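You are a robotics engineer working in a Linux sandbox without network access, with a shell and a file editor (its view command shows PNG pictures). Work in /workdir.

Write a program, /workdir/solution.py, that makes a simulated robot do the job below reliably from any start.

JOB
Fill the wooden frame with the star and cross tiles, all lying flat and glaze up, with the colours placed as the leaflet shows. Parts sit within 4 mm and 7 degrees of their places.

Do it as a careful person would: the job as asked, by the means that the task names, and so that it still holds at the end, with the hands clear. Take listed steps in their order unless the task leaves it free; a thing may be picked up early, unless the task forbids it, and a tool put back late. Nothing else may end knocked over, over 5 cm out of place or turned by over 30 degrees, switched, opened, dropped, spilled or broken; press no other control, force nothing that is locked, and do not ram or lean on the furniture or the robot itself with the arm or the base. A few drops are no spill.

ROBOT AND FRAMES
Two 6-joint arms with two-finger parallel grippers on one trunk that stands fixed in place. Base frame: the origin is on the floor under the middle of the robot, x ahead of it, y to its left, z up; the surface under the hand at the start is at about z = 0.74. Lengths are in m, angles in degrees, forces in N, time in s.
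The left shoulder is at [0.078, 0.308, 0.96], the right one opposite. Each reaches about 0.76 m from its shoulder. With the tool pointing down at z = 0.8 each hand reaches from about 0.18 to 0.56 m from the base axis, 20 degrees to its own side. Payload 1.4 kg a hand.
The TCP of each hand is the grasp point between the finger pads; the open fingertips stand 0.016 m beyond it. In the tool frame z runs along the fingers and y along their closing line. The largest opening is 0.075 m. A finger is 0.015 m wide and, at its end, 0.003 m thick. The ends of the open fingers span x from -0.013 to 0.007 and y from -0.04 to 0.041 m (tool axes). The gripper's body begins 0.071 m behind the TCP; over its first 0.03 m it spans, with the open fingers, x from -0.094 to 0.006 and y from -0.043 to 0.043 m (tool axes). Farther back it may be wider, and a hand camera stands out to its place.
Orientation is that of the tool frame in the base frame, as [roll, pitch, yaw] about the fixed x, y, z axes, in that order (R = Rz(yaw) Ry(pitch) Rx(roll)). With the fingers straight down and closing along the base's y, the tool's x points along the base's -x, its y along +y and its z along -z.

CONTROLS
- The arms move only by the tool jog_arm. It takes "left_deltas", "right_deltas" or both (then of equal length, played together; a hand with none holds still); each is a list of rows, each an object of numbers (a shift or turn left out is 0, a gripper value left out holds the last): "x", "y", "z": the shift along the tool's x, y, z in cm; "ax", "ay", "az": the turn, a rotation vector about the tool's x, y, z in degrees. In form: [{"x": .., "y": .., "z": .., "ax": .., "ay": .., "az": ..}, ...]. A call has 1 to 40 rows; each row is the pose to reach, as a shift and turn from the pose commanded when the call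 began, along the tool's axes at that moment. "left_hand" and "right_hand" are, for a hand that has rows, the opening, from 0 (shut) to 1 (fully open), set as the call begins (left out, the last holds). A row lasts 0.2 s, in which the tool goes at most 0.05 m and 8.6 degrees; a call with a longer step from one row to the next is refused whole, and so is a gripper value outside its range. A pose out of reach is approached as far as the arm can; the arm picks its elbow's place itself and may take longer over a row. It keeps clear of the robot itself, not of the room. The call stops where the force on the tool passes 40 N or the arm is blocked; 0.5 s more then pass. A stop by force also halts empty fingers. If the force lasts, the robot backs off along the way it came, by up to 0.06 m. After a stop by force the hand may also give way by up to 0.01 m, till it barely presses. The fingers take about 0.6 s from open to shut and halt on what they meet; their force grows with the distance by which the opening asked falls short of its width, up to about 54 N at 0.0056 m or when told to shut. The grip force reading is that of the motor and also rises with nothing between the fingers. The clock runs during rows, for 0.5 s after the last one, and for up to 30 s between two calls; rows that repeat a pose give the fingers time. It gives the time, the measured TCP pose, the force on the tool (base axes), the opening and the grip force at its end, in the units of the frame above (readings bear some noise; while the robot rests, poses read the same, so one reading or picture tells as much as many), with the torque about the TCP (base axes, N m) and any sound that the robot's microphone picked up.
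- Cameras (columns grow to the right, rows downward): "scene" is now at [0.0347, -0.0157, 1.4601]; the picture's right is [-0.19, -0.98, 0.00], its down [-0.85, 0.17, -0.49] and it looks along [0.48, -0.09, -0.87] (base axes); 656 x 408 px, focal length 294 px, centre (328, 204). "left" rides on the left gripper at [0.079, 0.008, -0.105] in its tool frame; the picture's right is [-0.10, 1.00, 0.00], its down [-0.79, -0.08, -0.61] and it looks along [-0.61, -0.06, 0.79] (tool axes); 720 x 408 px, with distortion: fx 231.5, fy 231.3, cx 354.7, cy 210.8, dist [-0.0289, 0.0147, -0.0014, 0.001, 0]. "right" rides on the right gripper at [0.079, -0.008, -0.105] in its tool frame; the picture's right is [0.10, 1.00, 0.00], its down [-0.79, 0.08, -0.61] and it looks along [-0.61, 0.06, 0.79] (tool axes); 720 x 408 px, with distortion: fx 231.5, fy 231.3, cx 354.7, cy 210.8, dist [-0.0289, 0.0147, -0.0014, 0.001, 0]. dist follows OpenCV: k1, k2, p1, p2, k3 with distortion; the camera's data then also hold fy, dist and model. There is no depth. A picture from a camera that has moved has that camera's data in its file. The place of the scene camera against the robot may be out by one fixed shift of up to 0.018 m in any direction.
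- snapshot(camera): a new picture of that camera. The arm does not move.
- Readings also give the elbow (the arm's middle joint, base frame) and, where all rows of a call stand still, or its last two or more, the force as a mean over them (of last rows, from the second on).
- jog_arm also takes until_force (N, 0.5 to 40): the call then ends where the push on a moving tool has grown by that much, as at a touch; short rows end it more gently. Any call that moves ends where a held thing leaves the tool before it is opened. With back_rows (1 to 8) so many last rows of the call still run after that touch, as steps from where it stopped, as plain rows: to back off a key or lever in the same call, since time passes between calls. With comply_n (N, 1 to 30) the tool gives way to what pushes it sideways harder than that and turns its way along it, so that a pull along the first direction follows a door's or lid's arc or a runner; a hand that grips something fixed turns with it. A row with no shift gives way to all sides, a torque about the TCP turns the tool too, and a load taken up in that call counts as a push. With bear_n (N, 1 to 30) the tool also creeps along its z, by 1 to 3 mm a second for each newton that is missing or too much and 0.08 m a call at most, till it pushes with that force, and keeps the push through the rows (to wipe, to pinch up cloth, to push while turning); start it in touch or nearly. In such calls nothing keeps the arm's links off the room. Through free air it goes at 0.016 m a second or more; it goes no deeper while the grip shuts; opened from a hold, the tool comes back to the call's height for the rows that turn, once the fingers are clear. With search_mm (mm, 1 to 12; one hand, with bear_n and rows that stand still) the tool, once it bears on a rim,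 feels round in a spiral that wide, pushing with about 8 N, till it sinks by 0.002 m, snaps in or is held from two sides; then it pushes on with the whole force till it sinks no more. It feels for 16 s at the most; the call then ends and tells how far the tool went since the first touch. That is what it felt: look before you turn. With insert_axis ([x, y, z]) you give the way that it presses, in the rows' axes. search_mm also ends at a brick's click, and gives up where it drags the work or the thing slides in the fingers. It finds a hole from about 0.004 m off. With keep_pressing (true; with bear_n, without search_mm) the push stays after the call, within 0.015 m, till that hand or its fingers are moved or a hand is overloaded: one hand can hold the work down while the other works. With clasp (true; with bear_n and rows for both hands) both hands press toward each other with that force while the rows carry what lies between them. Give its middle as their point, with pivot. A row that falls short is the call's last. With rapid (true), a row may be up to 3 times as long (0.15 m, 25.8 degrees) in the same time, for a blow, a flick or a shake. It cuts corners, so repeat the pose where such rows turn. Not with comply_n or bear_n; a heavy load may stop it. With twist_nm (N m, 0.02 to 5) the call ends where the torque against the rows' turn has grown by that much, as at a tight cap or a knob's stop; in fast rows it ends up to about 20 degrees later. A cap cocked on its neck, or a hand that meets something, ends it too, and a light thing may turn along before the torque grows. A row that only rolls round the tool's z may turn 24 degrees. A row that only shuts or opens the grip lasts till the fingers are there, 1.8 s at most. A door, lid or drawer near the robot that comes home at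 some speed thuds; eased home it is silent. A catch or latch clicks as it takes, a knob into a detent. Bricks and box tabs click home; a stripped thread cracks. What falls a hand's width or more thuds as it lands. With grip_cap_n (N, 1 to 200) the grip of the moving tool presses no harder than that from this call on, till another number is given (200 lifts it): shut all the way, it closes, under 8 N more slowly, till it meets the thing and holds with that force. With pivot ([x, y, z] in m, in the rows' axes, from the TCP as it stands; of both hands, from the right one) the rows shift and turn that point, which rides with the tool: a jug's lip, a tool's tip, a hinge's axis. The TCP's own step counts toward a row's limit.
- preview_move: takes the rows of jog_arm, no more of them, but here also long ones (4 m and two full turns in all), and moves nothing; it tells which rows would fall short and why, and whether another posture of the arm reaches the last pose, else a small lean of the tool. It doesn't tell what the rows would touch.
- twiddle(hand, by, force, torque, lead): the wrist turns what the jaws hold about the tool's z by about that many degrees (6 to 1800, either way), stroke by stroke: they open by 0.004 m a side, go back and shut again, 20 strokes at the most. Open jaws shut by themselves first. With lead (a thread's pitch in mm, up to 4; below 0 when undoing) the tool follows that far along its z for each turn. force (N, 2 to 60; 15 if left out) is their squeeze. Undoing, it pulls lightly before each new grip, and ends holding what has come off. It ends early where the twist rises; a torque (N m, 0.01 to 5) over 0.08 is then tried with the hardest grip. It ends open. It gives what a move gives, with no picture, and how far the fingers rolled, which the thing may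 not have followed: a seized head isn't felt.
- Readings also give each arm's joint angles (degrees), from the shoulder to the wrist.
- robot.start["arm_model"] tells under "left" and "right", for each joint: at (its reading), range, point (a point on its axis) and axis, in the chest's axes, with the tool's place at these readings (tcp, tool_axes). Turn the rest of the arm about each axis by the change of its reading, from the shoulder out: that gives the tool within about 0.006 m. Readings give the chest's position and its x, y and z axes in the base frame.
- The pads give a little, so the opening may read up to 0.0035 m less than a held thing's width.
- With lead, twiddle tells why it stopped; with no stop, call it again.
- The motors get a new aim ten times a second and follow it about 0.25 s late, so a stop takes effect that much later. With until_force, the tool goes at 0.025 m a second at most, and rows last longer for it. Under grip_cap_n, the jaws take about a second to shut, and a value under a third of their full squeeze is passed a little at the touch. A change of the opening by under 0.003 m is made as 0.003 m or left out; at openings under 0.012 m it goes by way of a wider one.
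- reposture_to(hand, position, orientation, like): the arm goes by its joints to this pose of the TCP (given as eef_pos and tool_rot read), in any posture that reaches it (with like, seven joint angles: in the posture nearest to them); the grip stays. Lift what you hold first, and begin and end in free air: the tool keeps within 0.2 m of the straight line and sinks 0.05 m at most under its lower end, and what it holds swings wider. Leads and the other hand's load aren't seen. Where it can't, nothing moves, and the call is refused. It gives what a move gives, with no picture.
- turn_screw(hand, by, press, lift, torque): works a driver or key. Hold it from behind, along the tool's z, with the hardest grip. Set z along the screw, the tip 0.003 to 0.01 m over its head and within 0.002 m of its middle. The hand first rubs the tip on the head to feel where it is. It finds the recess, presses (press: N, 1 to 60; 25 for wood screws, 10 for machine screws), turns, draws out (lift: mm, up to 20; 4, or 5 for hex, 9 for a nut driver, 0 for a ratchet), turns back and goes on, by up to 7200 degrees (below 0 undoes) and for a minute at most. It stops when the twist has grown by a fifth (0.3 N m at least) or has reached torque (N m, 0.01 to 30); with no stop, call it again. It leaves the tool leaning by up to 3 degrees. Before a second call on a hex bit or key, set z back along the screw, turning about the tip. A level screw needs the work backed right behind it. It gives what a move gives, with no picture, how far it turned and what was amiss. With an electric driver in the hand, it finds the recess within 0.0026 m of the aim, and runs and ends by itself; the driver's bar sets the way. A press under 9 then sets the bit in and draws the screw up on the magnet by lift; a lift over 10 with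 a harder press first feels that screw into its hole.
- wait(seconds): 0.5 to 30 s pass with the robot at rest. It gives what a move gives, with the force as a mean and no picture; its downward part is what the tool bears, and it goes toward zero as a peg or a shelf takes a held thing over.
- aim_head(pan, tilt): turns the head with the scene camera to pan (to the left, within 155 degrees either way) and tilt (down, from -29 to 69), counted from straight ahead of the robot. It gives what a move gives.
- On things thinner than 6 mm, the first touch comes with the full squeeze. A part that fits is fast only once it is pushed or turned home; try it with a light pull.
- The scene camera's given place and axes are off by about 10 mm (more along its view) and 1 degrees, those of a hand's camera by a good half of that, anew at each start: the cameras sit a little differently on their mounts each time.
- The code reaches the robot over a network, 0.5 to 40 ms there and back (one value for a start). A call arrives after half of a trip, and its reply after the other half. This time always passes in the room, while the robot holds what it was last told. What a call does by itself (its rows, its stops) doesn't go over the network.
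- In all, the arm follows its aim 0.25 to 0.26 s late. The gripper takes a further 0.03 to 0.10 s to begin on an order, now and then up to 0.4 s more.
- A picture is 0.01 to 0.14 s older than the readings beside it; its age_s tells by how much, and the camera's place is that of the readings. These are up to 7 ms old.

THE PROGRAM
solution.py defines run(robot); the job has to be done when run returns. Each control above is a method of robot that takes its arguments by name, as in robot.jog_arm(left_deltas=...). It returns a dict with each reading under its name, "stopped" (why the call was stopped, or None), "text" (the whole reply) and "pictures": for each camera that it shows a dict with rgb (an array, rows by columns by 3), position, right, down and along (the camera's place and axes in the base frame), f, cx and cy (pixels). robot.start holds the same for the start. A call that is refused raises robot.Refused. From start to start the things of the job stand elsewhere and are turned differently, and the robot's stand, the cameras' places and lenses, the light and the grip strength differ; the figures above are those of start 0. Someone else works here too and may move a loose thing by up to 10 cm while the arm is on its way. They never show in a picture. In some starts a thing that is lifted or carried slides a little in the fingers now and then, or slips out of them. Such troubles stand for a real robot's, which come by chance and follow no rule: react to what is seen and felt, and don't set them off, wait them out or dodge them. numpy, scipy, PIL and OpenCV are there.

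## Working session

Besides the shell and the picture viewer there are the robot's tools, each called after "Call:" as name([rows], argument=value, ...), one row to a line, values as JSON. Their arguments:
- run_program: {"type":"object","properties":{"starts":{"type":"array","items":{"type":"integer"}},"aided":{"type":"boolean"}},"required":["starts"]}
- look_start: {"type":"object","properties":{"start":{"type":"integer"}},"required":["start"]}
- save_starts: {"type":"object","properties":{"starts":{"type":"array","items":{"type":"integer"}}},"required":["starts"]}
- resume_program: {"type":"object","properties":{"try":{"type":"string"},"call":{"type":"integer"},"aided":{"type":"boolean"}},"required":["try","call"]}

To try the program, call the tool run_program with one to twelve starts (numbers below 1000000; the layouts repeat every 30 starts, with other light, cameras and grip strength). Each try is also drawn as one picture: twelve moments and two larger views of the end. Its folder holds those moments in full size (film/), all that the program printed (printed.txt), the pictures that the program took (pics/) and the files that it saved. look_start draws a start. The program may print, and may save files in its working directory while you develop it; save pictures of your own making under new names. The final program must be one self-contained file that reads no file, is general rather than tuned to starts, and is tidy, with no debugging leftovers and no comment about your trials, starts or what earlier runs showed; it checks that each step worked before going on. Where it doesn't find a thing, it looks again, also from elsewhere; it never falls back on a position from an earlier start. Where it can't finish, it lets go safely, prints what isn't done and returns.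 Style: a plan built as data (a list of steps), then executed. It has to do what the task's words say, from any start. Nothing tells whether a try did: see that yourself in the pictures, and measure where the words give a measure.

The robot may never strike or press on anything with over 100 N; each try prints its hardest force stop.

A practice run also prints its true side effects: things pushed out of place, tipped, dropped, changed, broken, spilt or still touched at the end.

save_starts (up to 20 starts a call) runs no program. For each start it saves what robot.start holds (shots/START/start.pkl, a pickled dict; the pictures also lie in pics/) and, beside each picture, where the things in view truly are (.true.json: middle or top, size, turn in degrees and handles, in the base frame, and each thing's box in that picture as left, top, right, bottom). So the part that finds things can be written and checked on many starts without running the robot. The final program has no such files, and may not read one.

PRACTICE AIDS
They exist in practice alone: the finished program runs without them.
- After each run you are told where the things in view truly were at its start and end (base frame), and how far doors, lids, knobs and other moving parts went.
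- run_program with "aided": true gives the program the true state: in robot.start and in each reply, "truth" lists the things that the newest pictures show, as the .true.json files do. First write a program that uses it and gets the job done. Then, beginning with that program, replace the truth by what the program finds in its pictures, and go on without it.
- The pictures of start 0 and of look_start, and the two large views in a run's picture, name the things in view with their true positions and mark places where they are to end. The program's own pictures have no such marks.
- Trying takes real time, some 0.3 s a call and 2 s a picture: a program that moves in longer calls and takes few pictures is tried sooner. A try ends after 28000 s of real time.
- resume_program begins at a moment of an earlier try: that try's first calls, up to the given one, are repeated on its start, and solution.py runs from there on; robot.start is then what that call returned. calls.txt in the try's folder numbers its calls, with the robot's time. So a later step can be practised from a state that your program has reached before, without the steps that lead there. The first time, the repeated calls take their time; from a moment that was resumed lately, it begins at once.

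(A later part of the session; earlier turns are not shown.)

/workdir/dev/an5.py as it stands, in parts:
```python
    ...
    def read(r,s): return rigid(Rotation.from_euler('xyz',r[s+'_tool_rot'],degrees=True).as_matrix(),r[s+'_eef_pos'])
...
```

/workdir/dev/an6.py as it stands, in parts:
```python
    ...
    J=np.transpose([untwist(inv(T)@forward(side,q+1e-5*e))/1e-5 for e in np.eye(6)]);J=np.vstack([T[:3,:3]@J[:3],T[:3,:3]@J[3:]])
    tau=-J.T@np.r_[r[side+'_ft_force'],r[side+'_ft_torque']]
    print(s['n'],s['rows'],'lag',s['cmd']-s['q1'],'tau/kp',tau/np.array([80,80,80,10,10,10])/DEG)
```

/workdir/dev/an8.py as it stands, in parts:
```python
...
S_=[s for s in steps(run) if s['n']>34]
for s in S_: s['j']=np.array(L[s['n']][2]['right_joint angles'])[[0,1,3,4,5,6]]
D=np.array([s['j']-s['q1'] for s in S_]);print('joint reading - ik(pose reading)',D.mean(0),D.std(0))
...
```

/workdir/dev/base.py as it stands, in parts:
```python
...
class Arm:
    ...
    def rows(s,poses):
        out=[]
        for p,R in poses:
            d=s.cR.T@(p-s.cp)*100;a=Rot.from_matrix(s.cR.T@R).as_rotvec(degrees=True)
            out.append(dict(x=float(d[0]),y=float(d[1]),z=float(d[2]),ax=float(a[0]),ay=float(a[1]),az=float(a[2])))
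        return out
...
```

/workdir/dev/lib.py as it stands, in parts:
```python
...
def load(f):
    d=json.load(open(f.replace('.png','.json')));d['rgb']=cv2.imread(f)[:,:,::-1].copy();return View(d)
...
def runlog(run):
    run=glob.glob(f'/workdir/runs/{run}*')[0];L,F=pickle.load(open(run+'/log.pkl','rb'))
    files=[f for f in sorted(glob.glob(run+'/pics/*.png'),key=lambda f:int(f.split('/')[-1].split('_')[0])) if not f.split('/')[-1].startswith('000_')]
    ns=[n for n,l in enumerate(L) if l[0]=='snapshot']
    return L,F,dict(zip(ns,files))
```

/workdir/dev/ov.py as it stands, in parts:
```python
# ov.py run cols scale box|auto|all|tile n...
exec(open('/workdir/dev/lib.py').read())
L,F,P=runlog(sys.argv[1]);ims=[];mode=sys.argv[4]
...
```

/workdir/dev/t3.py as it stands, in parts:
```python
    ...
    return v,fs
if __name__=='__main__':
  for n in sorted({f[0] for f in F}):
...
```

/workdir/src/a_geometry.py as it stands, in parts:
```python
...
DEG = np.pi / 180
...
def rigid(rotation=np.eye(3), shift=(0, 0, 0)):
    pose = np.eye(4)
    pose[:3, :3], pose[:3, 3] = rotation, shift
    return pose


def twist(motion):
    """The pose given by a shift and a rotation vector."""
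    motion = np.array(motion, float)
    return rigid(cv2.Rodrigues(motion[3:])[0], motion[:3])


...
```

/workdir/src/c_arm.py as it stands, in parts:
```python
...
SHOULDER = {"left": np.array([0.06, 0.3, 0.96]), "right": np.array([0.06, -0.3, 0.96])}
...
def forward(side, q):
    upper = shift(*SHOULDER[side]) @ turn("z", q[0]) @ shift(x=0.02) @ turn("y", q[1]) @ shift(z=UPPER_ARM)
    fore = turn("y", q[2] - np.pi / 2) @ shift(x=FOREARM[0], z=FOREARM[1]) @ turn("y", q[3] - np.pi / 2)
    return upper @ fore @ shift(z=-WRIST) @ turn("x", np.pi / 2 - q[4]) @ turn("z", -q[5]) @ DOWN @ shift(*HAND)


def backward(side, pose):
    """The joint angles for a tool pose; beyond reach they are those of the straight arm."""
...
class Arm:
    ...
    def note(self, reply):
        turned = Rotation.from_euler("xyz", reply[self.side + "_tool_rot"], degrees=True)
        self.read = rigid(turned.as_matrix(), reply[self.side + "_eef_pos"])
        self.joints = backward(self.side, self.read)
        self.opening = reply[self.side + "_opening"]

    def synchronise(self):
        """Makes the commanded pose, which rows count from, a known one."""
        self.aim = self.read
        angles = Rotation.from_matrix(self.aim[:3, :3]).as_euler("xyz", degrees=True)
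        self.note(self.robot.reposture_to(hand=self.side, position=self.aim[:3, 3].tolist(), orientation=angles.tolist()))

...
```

View /workdir/dev/a.png

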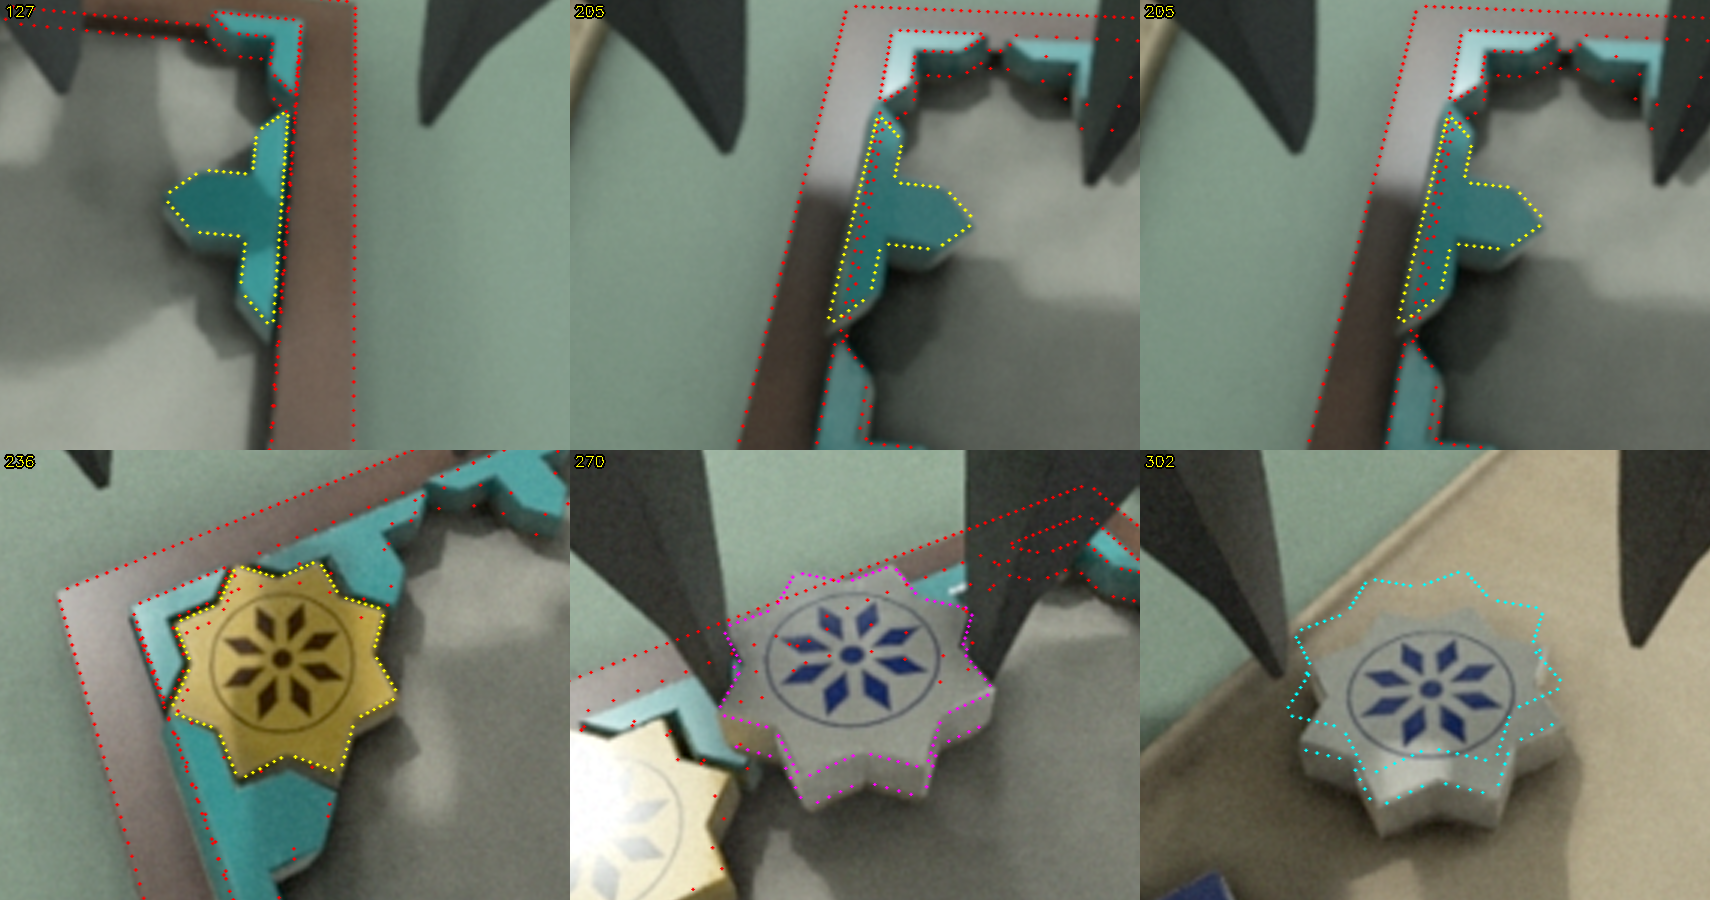

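```bash
cd /workdir; cat > dev/an9.py <<'E'
exec(open('/workdir/dev/lib.py').read())
def moves(run):
    L,F,P=runlog(run);aim={};cur={};out=[]
    def rd(d,s): return rigid(Rotation.from_euler('xyz',d[s+'_tool_rot'],degrees=True).as_matrix(),d[s+'_eef_pos'])
    for n,(name,kw,d) in enumerate(L):
        if name=='reposture_to': aim[kw['hand']]=rigid(Rotation.from_euler('xyz',kw['orientation'],degrees=True).as_matrix(),kw['position'])
        if name=='jog_arm':
            s='left' if 'left_deltas' in kw else 'right';rows=[aim[s]@twist(np.array([r[k] for k in('x','y','z','ax','ay','az')])/np.repeat([100,1/DEG],3)) for r in kw[s+'_deltas']]
            out.append(dict(n=n,s=s,q0=cur[s],a0=backward(s,aim[s]),rows=np.array([backward(s,r) for r in rows]),q1=backward(s,rd(d,s)),f=d[s+'_ft_force'],J=d[s+'_joint angles'],op=d[s+'_opening']));aim[s]=rows[-1]
            if d.get('stopped'): aim[s]=rd(d,s)
        for s in SHOULDER:
            if s+'_eef_pos' in d: cur[s]=backward(s,rd(d,s))
    return out
if __name__=='__main__':
  np.set_printoptions(precision=2,floatmode='fixed',sign=' ')
  for m in moves(sys.argv[1]):
    if int(sys.argv[2])<=m['n']<=int(sys.argv[3]):
        print(m['n'],len(m['rows']),' | '.join('%5.2f>%5.2f %5.2f'%((m['rows'][-1]-m['q0'])[j]/DEG,(m['rows'][-1]-m['q1'])[j]/DEG,(m['q1']-m['q0'])[j]/DEG) for j in range(5)),np.round(m['f']).astype(int))
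E
echo "lag before > lag after, moved"; python3 dev/an9.py 014 251 293
```

```text
lag before > lag after, moved
251 12 -36.18>-0.51 -35.67 |  1.05> 0.70  0.35 | -8.69> 0.06 -8.75 | 10.09> 0.51  9.58 | -2.83>-0.42 -2.41 [-1  2 -1]
253 3  0.52>-0.20  0.72 |  1.81> 1.17  0.64 |  2.74> 1.29  1.45 | -4.24>-0.72 -3.52 |  2.26> 1.23  1.02 [ 0  0  1]
255 4 -0.00>-0.01  0.00 |  2.11> 0.76  1.34 |  0.04> 0.36 -0.31 |  0.81> 0.31  0.50 |  2.76> 1.32  1.45 [-3  2  0]
257 4 -0.41>-0.31 -0.09 |  2.16> 0.83  1.33 |  0.39> 1.82 -1.43 | -1.96>-1.95 -0.02 | -0.68>-0.25 -0.43 [-2  2  2]
259 3 -0.51>-0.45 -0.06 | -1.88>-1.80 -0.07 |  0.04> 1.79 -1.75 |  1.72>-0.51  2.24 | -0.64>-0.20 -0.44 [ 0  0 -1]
261 3 -0.60>-0.52 -0.09 | -4.18>-2.68 -1.50 |  6.38> 2.59  3.79 | -4.84>-1.29 -3.54 |  0.95> 0.81  0.14 [ 2 -2 -1]
263 3 -0.65>-0.62 -0.03 | -2.45>-2.57  0.12 |  0.00> 1.41 -1.40 |  1.13>-0.03  1.16 | -0.42>-0.08 -0.34 [ 1  1 -1]
265 3 -0.59>-0.56 -0.03 | -3.88>-3.19 -0.69 |  4.96> 3.25  1.71 | -3.61>-1.82 -1.79 |  1.19> 1.01  0.18 [ 2 -3 -1]
267 3  0.01>-0.27  0.29 | -0.43>-0.60  0.17 |  0.25> 1.35 -1.10 |  1.19>-0.20  1.39 |  1.88> 1.16  0.72 [-2  2 -2]
269 3 -0.02>-0.01 -0.01 |  1.55> 0.21  1.34 |  0.13> 0.93 -0.79 |  0.92>-0.03  0.95 |  1.34> 1.14  0.20 [-1  2 -1]
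271 4 -0.42>-0.24 -0.17 | -2.98>-1.85 -1.14 |  5.32> 2.72  2.60 | -5.66>-2.26 -3.40 | -0.75>-0.31 -0.44 [ 2 -2  2]
273 3  0.01>-0.05  0.06 | -2.41>-2.34 -0.07 |  0.12> 1.17 -1.06 |  1.58>-0.13  1.71 |  1.14> 0.94  0.20 [ 0  0 -1]
275 3 -0.47>-0.34 -0.12 | -0.33>-0.53  0.20 | -0.03> 1.86 -1.89 |  0.99>-0.28  1.27 | -0.71>-0.24 -0.47 [-1  0  0]
277 4 -0.57>-0.50 -0.07 | -4.03>-3.26 -0.77 |  6.89> 3.35  3.54 | -5.10>-1.79 -3.31 | -0.42>-0.02 -0.40 [ 2 -2 -1]
279 3 -0.01>-0.22  0.20 | -2.98>-2.88 -0.10 |  0.22> 1.04 -0.82 |  1.24> 0.00  1.23 |  1.80> 1.32  0.48 [ 0  0 -2]
281 3 -0.02>-0.13  0.11 | -0.64>-0.64 -0.01 |  0.28> 0.45 -0.17 |  0.87> 0.31  0.56 |  1.73> 1.14  0.60 [-1  2 -1]
283 4  0.00> 0.01 -0.01 |  2.22> 0.32  1.90 |  0.11> 1.63 -1.52 | -1.51>-1.52  0.01 |  1.12> 1.11  0.01 [-3  2  1]
285 3  0.35> 0.31  0.04 | -2.53>-2.39 -0.15 |  0.14> 0.92 -0.78 |  1.66>-0.23  1.89 |  1.50> 1.21  0.28 [-1  1 -2]
287 4  0.56> 0.42  0.14 | -3.83>-1.99 -1.84 |  6.08> 1.96  4.12 | -6.42>-2.02 -4.40 |  1.70> 1.28  0.41 [ 1 -1  2]
289 4 -0.05> 0.06 -0.11 |  2.25> 1.24  1.00 |  0.04> 1.63 -1.59 | -1.92>-2.78  0.86 | -0.47>-0.12 -0.36 [-3  3  5]
291 3  0.00>-0.07  0.07 | -2.48>-2.27 -0.22 |  0.24> 0.41 -0.17 |  1.50>-0.06  1.56 | -0.32>-0.05 -0.27 [ 0  0 -2]
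293 4  0.34> 0.29  0.04 |  2.10> 0.41  1.69 |  0.18> 2.59 -2.41 | -2.15>-2.42  0.27 |  1.49> 1.26  0.23 [-2  2  3]
```

```bash
cd /workdir; cat > dev/an10.py <<'E'
__name__='x';exec(open('/workdir/dev/an9.py').read())
for s in sys.argv[2:]:
  for m in moves(sys.argv[1]):
    mv=(m['q1']-m['q0'])/DEG
    if m['s']==s and abs(mv).max()>6:
        last=m['rows'][-1]-m['rows'][max(0,len(m['rows'])-5)];lag=(m['rows'][-1]-m['q1'])/DEG
        print(s[0],m['n'],len(m['rows']),'rest' if abs(m['rows'][-1]-m['rows'][-2]).max()<1e-6 else '    ',' '.join('%5.2f%s'%(lag[j],'+' if last[j]>0 else '-') for j in range(6)),(m['q1']/DEG).round().astype(int),np.round(np.array(m['J'])[[0,1,3,4,5,6]]-m['q1']/DEG,1))
E
python3 dev/an10.py 014 left; python3 dev/an10.py 014 right | tail -12; python3 - <<'E'
import pickle
L,F=pickle.load(open('/workdir/runs/014_start1/log.pkl','rb'));print(L[251][2]['text'][:600])
E
```

```text
l 3 8       0.66+  0.59+ -0.93- -0.43-  0.91+  2.36+ [ 38   5 108  67  90  11] [-75.   -0.1   0.    0.    0.6 -22.1]
l 7 16 rest -0.66-  1.01+ -1.06- -0.47- -1.01- -0.99- [-36  19 100  47  84 -24] [71.7  0.   0.  -0.1 11.8 48.3]
l 14 11       0.87+  1.10+ -1.12-  1.62+ -0.52-  2.42+ [ 38   5 108  67  88  11] [-75.6  -0.1   0.1  -0.1   4.6 -22.8]
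l 51 11 rest -0.10-  0.93+ -0.14- -0.82- -0.61-  0.12- [ -5  18 101  57  88  -3] [ 9.   0.  -0.   0.   5.   6.7]
l 53 6 rest  0.72+  1.07+ -0.40- -0.93- -0.16-  1.33+ [ -4  19 100  47  87  -3] [ 8.2  0.   0.1 -0.1  6.8  6.4]
l 55 7 rest -0.34-  1.33+  0.06-  0.40+  0.56+ -0.04- [-5 37 72 56 87 -4] [10.9  0.   0.  -0.   6.3  8. ]
l 57 9       0.59+ -0.53-  0.32+  1.74+ -0.92-  2.38+ [ 38   4 108  67  88  11] [-76.2   0.   -0.1  -0.    3.6 -22.8]
l 65 17 rest -0.43- -0.05+  1.69- -0.59+  1.01+  0.69+ [-51  27  88  61  87   1] [102.2  -0.1   0.   -0.    5.2  -1. ]
l 67 18 rest  0.30+  2.01+ -2.11-  1.23+  0.50+  1.24+ [ 37   8 114  54  91  25] [-73.1  -0.1   0.1  -0.   -2.  -49.2]
l 69 7 rest -0.02-  1.93+ -2.14- -0.18-  0.74+  0.29- [ 30  14 107  46  94  21] [-59.4  -0.    0.    0.   -7.6 -41.9]
l 71 8 rest -0.12-  2.30+ -1.52-  0.85+ -0.49-  0.26- [23 37 72 56 93 16] [-45.    0.1  -0.1   0.1  -5.  -31.8]
l 73 6 rest -0.35-  1.52+ -0.70- -0.93-  0.70+ -0.08- [20 44 63 49 95 14] [-40.8  -0.1   0.2  -0.1  -9.2 -28.6]
l 75 9 rest  0.45- -1.17-  0.82+ -0.61- -0.27-  0.21- [-1 35 76 43 88  1] [ 1.1  0.  -0.1  0.1  3.4 -1.8]
l 77 7 rest  0.59+ -1.31-  1.36+  0.54+  0.73+  1.12+ [ 0 29 84 51 89  1] [-0.  -0.  -0.1  0.   2.9 -1.8]
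l 79 7 rest  0.71+ -0.98-  0.36+  1.34+  0.08-  1.31+ [ 0 22 96 57 89  1] [-0.   0.1 -0.1  0.1  2.9 -1.8]
l 81 8 rest  0.68+ -1.11-  1.42+  0.70+  0.59+  1.51+ [  0  -4 125  54  89   1] [-0.2 -0.   0.1 -0.   2.7 -1.6]
l 83 10 rest  0.15-  0.37+ -0.14-  0.70+ -0.21-  0.29- [-39  13 108  55  86 -25] [78.6  0.1  0.1 -0.   7.8 50.1]
l 85 7 rest  0.23+  0.61+ -0.49- -0.41- -0.25-  0.87+ [-32  17 104  46  82 -21] [64.4 -0.   0.  -0.  15.6 42.1]
l 87 6 rest  0.30+  0.32+  0.10- -0.95- -0.20-  0.98+ [-28  21 100  37  79 -18] [56.  -0.   0.1 -0.  21.4 35.7]
l 89 6 rest  0.25+  0.95+ -0.46- -0.63- -0.23-  0.98+ [-24  30  89  33  79 -15] [48.  -0.   0.   0.  22.  29.6]
l 91 11       0.85+  1.74+ -1.86-  1.94+ -0.95-  2.98+ [ 38   5 109  67  89  12] [-75.4  -0.   -0.   -0.    2.4 -24.2]
l 207 12 rest  0.11-  1.42+  0.21- -1.16+ -0.71-  1.42+ [ 4 43 81 52 89  5] [ -8.4  -0.    0.    0.    2.6 -10.2]
l 221 13 rest  0.09-  0.01+  0.73-  0.29+ -0.33-  0.12- [-38  42  83  53  86  -7] [75.8 -0.   0.  -0.   7.1 14.6]
l 234 2       0.07- -2.25-  2.09- -0.23+  0.16-  0.28- [-37  43  76  58  88  -7] [74.6  0.   0.2 -0.1  4.2 13.8]
l 237 11 rest -0.13+  0.91+  0.17-  0.28+  0.66+  1.07+ [-9 44 78 54 89 11] [ 17.6  -0.1   0.   -0.1   1.8 -22.8]
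l 239 4 rest -0.10-  1.57+  0.69+ -0.83- -0.31- -0.28- [-9 47 82 46 89 11] [ 17.8   0.1  -0.2   0.1   2.2 -21.5]
l 251 12 rest -0.51-  0.70+  0.06-  0.51+ -0.42- -0.49- [-45  49  69  60  86 -12] [89.4 -0.1  0.  -0.1  8.4 23.1]
l 294 13 rest  0.23+  0.62+  2.04+ -1.36-  0.82+  1.27+ [-8 47 78 50 91 11] [ 16.6   0.1  -0.1   0.2  -1.6 -21.1]
l 298 2      -0.02+ -1.76-  0.79-  1.71+  0.29-  0.35+ [-8 45 77 51 91 11] [ 17.    0.1  -0.    0.1  -1.4 -21.5]
l 299 12 rest  0.24+  1.61+ -0.94-  0.84+ -0.76-  0.04- [ 16  43  78  49  86 -15] [-31.6  -0.1   0.1  -0.1   7.6  30.4]
l 301 4 rest  0.61+  1.28+  0.40+ -0.28- -0.69-  0.23- [ 16  47  82  42  86 -16] [-31.7   0.   -0.1   0.1   8.3  32. ]
r 96 4 rest  0.39+  1.02+  0.77+ -1.21- -0.57- -0.51- [ -4  32 109  33  88  15] [-0.  -0.   0.1  0.  -0.1 -0. ]
r 110 19 rest -0.09+  1.14+ -0.81-  0.44+ -0.43- -0.83- [ 48  52  66  57  85 -34] [ 0.   0.   0.  -0.  -0.  -0.1]
r 125 2       0.10- -1.36- -0.57-  1.76+  0.20-  0.05- [ 48  52  63  58  87 -35] [ 0.   0.1 -0.1  0.1  0.1  0. ]
r 128 30 rest -0.35-  1.04+  0.24+ -0.70-  0.15-  0.42+ [-22  30 102  45  93  74] [-0.   0.1 -0.2  0.1 -0.1 -0. ]
r 130 4 rest -0.46-  0.86+  0.58+ -1.04- -0.41- -0.05+ [-22  33 109  35  92  76] [ 0.1 -0.  -0.   0.   0.  -0. ]
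r 140 30 rest  0.32+  1.16+ -0.34- -0.43- -0.48- -0.45- [ 42  40  86  49  86 -41] [ 0.   0.1 -0.1  0.1 -0.1  0. ]
r 159 2      -0.04- -1.84- -0.26-  2.09+ -0.02- -0.03- [ 43  40  85  48  87 -39] [-0.  -0.   0.1 -0.  -0.1 -0. ]
r 162 27 rest -0.39-  0.74+  0.41+ -1.03-  0.41-  0.29+ [-6 38 90 49 92 71] [-0.   0.1 -0.1  0.1  0.  -0.1]
r 164 4 rest -0.42-  0.31+  1.33+ -0.88-  0.05-  0.48+ [-7 42 94 41 92 72] [-0.  -0.1  0.2 -0.1  0.   0.1]
r 182 17 rest -0.24+  0.91+  0.17- -0.34+ -0.10- -0.76- [51 53 62 62 91 58] [-0.   0.  -0.  -0.1 -0.   0. ]
r 203 2       0.18+ -1.62- -1.17-  1.83+  0.03-  0.03+ [49 53 62 59 88 57] [ 0.  -0.   0.1  0.  -0.   0. ]
r 206 15      -0.32-  0.85+ -1.25-  1.35+ -0.07+ -2.41- [-37   6 105  67  88 -13] [-0.   0.   0.   0.  -0.   0.1]
clock: 286.5
left_eef_pos: [0.3668, 0.001, 0.829]
left_tool_rot: [176.2, 2.5, 146.8]
left_ft_force: [-1.2, 1.6, -1.1]
left_mean force: [-1.86, 1.72, -0.79]
left_ft_torque: [-0.06, 0.01, -0.06]
left_opening: 0.0532
left_grasp_force: 48.9
left_joint angles: [44.7, 49.1, 0.0, 68.8, 60.3, 94.2, 11.6]
left_elbow: [0.216, 0.145, 1.1331]
right_eef_pos: [0.2668, -0.4662, 0.9513]
right_tool_rot: [178.7, 2.4, 157.1]
right_ft_force: [-1.1, 0.4, -0.3]
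right_mean force: [-0.62, 0.92, -0.56]
right_ft_torque: [-0.05, -0.03, -0.03]
right_opening: 0.0748
right_grasp_force: 0.0
right_joint angles: [-37.5, 6.3, 
```

```bash
cd /workdir; sed -i "s/J=d\[s+'_joint angles'\],/J=d[s+'_joint angles'],w=np.r_[d.get(s+'_mean force',d[s+'_ft_force']),d[s+'_ft_torque']],t=d['clock'],/" dev/an9.py; cat > dev/an11.py <<'E'
__name__='x';exec(open('/workdir/dev/an9.py').read())
M=[m for m in moves(sys.argv[1]) if len(m['rows'])>2 and abs(m['rows'][-1]-m['rows'][-2]).max()<1e-6]
W,H=900,130;im=np.full((H*6,W*2,3),255,np.uint8)
for c,s in enumerate(('left','right')):
    X=[]
    for m in M:
        if m['s']!=s: continue
        T=forward(s,m['q1']);J=np.array([np.r_[(forward(s,m['q1']+1e-5*e)[:3,3]-T[:3,3]),Rotation.from_matrix(forward(s,m['q1']+1e-5*e)[:3,:3]@T[:3,:3].T).as_rotvec()]/1e-5 for e in np.eye(6)])
        X.append(np.r_[m['n'],-J@m['w'],(m['rows'][-1]-m['q1'])/DEG])
    X=np.array(X);d=np.diff(X,axis=0)
    for j in range(6):
        k=np.polyfit(d[:,1+j],d[:,7+j],1)[0];r=X[:,7+j]-k*X[:,1+j];print(s,j,'deg/Nm %.2f'%k,'res sd %.2f diff sd %.2f lag sd %.2f'%(r.std(),np.diff(r).std(),X[:,7+j].std()))
        cv2.line(im,(c*W,H*j+H//2),(c*W+W,H*j+H//2),(200,200,200))
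        for y,col in ((X[:,7+j],(200,200,0)),(r,(0,0,255))):
            cv2.polylines(im,[np.c_[c*W+np.arange(len(X))*(W-20)/len(X),H*j+H/2-20*y].astype(np.int32)],False,col,1,cv2.LINE_AA)
    for i in range(0,len(X),6): cv2.putText(im,str(int(X[i,0])),(int(c*W+i*(W-20)/len(X)),10),0,.35,(0,0,0))
cv2.imwrite('dev/a.png',im)
E
rm -f dev/a.png; python3 dev/an11.py 014
```

```text
left 0 deg/Nm 0.98 res sd 0.31 diff sd 0.30 lag sd 0.33
left 1 deg/Nm 0.20 res sd 1.43 diff sd 1.39 lag sd 1.43
left 2 deg/Nm 0.88 res sd 1.00 diff sd 0.92 lag sd 1.13
left 3 deg/Nm -0.37 res sd 0.90 diff sd 1.27 lag sd 0.89
left 4 deg/Nm 7.03 res sd 0.64 diff sd 0.72 lag sd 0.67
left 5 deg/Nm 8.04 res sd 0.49 diff sd 0.59 lag sd 0.57
right 0 deg/Nm 0.77 res sd 0.23 diff sd 0.25 lag sd 0.60
right 1 deg/Nm -0.74 res sd 0.91 diff sd 1.07 lag sd 0.85
right 2 deg/Nm 0.98 res sd 0.53 diff sd 0.53 lag sd 0.77
right 3 deg/Nm 0.21 res sd 1.60 diff sd 1.30 lag sd 1.67
right 4 deg/Nm 5.11 res sd 0.57 diff sd 0.72 lag sd 1.52
right 5 deg/Nm 3.97 res sd 0.44 diff sd 0.54 lag sd 0.68
```

View /workdir/dev/a.png

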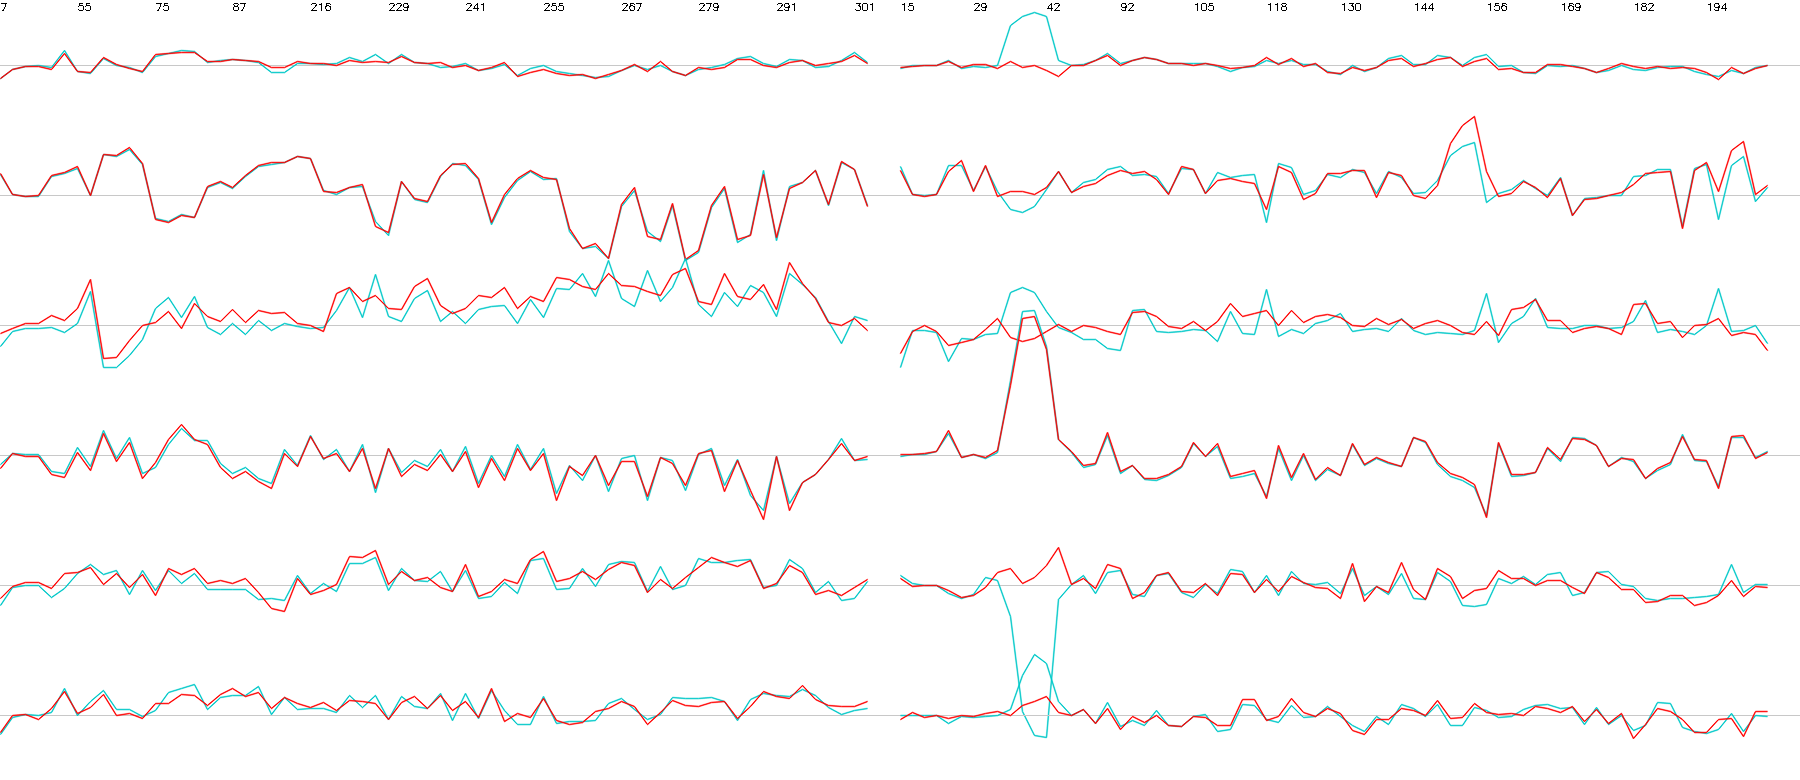

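```bash
cd /workdir; wc -l src/*.py dev/*.py; cat build.sh; cat src/a_geometry.py
```

```text
   203 src/a_geometry.py
   160 src/b_vision.py
   223 src/c_arm.py
   137 src/d_plan.py
   466 src/e_job.py
    10 dev/an1.py
     7 dev/an10.py
    17 dev/an11.py
    19 dev/an2.py
    15 dev/an3.py
    30 dev/an4.py
    22 dev/an5.py
    10 dev/an6.py
    18 dev/an7.py
    39 dev/an8.py
    18 dev/an9.py
    78 dev/base.py
    12 dev/crop.py
    97 dev/debug.py
    27 dev/e1.py
    21 dev/e2.py
    21 dev/e3.py
    14 dev/e4.py
    54 dev/geo1.py
    17 dev/geo2.py
    48 dev/geo3.py
    15 dev/grid.py
    19 dev/kin0.py
    41 dev/kin1.py
    29 dev/lib.py
    13 dev/mont.py
    12 dev/ov.py
    14 dev/show.py
    12 dev/t1.py
    23 dev/t10.py
     5 dev/t11.py
    34 dev/t2.py
    20 dev/t3.py
    18 dev/t4.py
    46 dev/t5.py
    33 dev/t6.py
    13 dev/t7.py
    23 dev/t8.py
     8 dev/t9.py
    85 dev/vis0.py
    24 dev/x1.py
    24 dev/x2.py
    14 dev/x3.py
  2308 total
#!/bin/bash
cd /workdir
if [ "$1" = final ]; then cat src/*.py > solution.py; else cat src/*.py dev/debug.py "$@" > solution.py; fi
python3 -c "import ast;ast.parse(open('solution.py').read())"
"""Lays the star and cross tiles into the wooden frame, in the order and colours of the leaflet.

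The arms are soft and their readings are some millimetres off, so every grip and every insertion is steered by
the hand's own camera: edge models of the frame, the tiles and the fingers are fitted to its pictures.
Lengths are in metres and angles in radians; poses are 4 x 4 matrices.
"""
from collections import Counter
from dataclasses import dataclass, replace
from functools import cache

import cv2
import numpy as np
from numpy.linalg import inv, norm
from scipy.spatial.transform import Rotation

MM = 0.001
DEG = np.pi / 180


# ---------------------------------------------------------------- poses

def rigid(rotation=np.eye(3), shift=(0, 0, 0)):
    pose = np.eye(4)
    pose[:3, :3], pose[:3, 3] = rotation, shift
    return pose


def twist(motion):
    """The pose given by a shift and a rotation vector."""
    motion = np.array(motion, float)
    return rigid(cv2.Rodrigues(motion[3:])[0], motion[:3])


def untwist(pose):
    return np.r_[pose[:3, 3], Rotation.from_matrix(pose[:3, :3]).as_rotvec()]


def shift(x=0.0, y=0.0, z=0.0):
    return rigid(shift=(x, y, z))


def turn(axis, angle):
    return twist(np.eye(6)[3 + "xyz".index(axis)] * angle)


def planar(x, y, yaw, z=0.0):
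    return twist([x, y, z, 0, 0, yaw])


def lifted(pose, by):
    return shift(z=by) @ pose


def heading(pose):
    return np.arctan2(pose[1, 0], pose[0, 0])


def lean(pose):
    return np.arccos(np.clip(pose[2, 2], -1, 1))


def level(pose, z):
    """The same place and heading, but flat and at height z."""
    return planar(pose[0, 3], pose[1, 3], heading(pose), z)


def apply(pose, points):
    return points @ pose[:3, :3].T + pose[:3, 3]


def apart(a, b):
    return norm(a[:2, 3] - b[:2, 3])


def wrap(angle, period=2 * np.pi):
    return (angle + period / 2) % period - period / 2


# ---------------------------------------------------------------- the parts
# Each part has its origin on its lattice point, at the height of the glaze.

TABLE = 0.74
TRAY = TABLE + 6 * MM
FRAME_TOP = TABLE + 35 * MM
THICK, GLAZED = 17 * MM, 11.3 * MM      # a tile's height, and that of its sides above the bevelled foot
RIM = -8 * MM
OUTER, INNER = (82.4 * MM, 114.4 * MM), (64.4 * MM, 96.6 * MM)
S = 32.1 * MM                           # half the pitch of the pattern
A = S / np.sqrt(2)
B = S - A

# How each material's hue differs from that of what lies about it.
TINT = {"wood": (0.8, -0.55, -0.25), "teal": (-0.82, 0.41, 0.41), "yellow": (0.45, 0.35, -0.8),
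        "blue": (-0.55, -0.25, 0.8), "white": (0, 0, 0)}


def raised(polygon, z=0.0):
    return np.c_[polygon, np.full(len(polygon), z)]


def fourfold(quarter):
    return np.vstack([apply(turn("z", k * np.pi / 2), raised(quarter))[:, :2] for k in range(4)])


def rectangle(x, y):
    return np.array([(-x, -y), (x, -y), (x, y), (-x, y)])


def inset(polygon, by):
    along = np.roll(polygon, -1, 0) - polygon
    after = along[:, ::-1] * [-1, 1] / norm(along, axis=1)[:, None]
    before = np.roll(after, 1, 0)
    return polygon + by * (after + before) / (1 + (after * before).sum(1))[:, None]


def along_lines(starts, ends, spacing, marks=(0, 0, 0, 0)):
    """Edge samples: rows of a point, the edge's direction, the tint on its left, and whether it is a mere crease."""
    rows = []
    for a, b in zip(np.array(starts, float), np.array(ends, float)):
        count = max(1, round(norm(b - a) / spacing) - 1)
        rows += [np.r_[a + (b - a) * k / (count + 1), (b - a) / norm(b - a), marks] for k in range(1, count + 1)]
    return np.array(rows)


def around(corners, spacing, marks=(0, 0, 0, 0)):
    return along_lines(corners, np.roll(corners, -1, 0), spacing, marks)


OUTLINE = {kind: raised(inset(np.array(polygon), 0.5 * MM)) for kind, polygon in {
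    "star": fourfold([(S, 0), (A, B), (A, A), (B, A)]),
    "cross": fourfold([(S, 0), (A, B), (B, B), (B, A)]),
    "half": [(0, S), (0, -S), (B, -A), (B, -B), (A, -B), (S, 0), (A, B), (B, B), (B, A)],
    "corner": [(0, 0), (S, 0), (A, B), (B, B), (B, A), (0, S)],
}.items()}
SYMMETRY = {"star": np.pi / 4, "cross": np.pi / 2, "half": 2 * np.pi, "frame": np.pi}


@dataclass
class Prism:
    outline: np.ndarray     # of its top: anticlockwise, or clockwise for a hollow
    depth: float
    colour: str
    spacing: float          # of its edge samples


class Shape:
    """Upright prisms, as edge samples and as a map of heights."""
    CELL = 0.5 * MM

    def __init__(self, prisms):
        corners = np.vstack([prism.outline[:, :2] for prism in prisms])
        self.origin = corners.min(0) - 2 * MM
        self.map = np.full(((corners.max(0) - self.origin) / self.CELL + 4).astype(int)[::-1], -1, np.float32)
        samples = []
        for prism in prisms:
            cells = ((prism.outline[:, :2] - self.origin) / self.CELL * 16).round().astype(np.int32)
            hollow = cv2.contourArea(cells, oriented=True) < 0
            cv2.fillPoly(self.map, [cells], prism.outline[:, 2].max() - hollow * prism.depth, shift=4)
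            samples += [around(prism.outline, prism.spacing, (*TINT[prism.colour], 1)),
                        around(prism.outline - [0, 0, prism.depth], 1.3 * prism.spacing, (*TINT[prism.colour], 0))]
        self.map = cv2.erode(self.map, np.ones((3, 3)))
        self.samples = np.vstack(samples)
        self.top = self.samples[self.samples[:, 9] > 0]

    def heights(self, points):
        cells = ((points[..., :2] - self.origin) / self.CELL).astype(np.float32)
        return cv2.remap(self.map, cells.reshape(len(cells), -1, 2), None, cv2.INTER_NEAREST, borderValue=-1)

    def edges(self, pose):
        """The samples that a camera sees, given the shape's pose in the camera's axes."""
        eye, rows = inv(pose)[:3, 3], self.samples.copy()
        sight = eye - rows[:, :3]
        rays = rows[:, None, :3] + (sight / np.maximum(sight[:, 2:], MM))[:, None] * np.arange(1, 36)[:, None] * MM
        facing = np.cross(rows[:, 3:6], sight)[:, 2] < 0
        shown = (self.heights(rays) < rays[..., 2]).all(1) & (facing | (rows[:, 9] > 0))
        rows[:, 9] *= facing
        return rows[shown]


@dataclass(eq=False)
class Tile:
    kind: str
    colour: str
    pose: np.ndarray

    def prism(self, spacing, base=np.eye(4)):
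        return Prism(apply(base @ self.pose, OUTLINE[self.kind]), GLAZED, self.colour, spacing)


@cache
def tile_shape(kind, colour):
    return Shape([Tile(kind, colour, np.eye(4)).prism(2 * MM)])


def frame_prisms(laid, base=np.eye(4)):
    """The frame with its fixed corner pieces and the tiles that lie in it."""
    corners = [Tile("corner", "teal", planar(x, y, k * np.pi / 2)) for k, (x, y) in enumerate(rectangle(2 * S, 3 * S))]
    return [Prism(apply(base, raised(rectangle(*OUTER), RIM)), FRAME_TOP + RIM - TABLE, "wood", 3 * MM),
            Prism(apply(base, raised(rectangle(*INNER), RIM)[::-1]), THICK + RIM - 0.4 * MM, "wood", 3.5 * MM),
            *(corner.prism(2.5 * MM, base) for corner in corners), *(tile.prism(6 * MM, base) for tile in laid)]


EMPTY_FRAME = Shape(frame_prisms([]))
```

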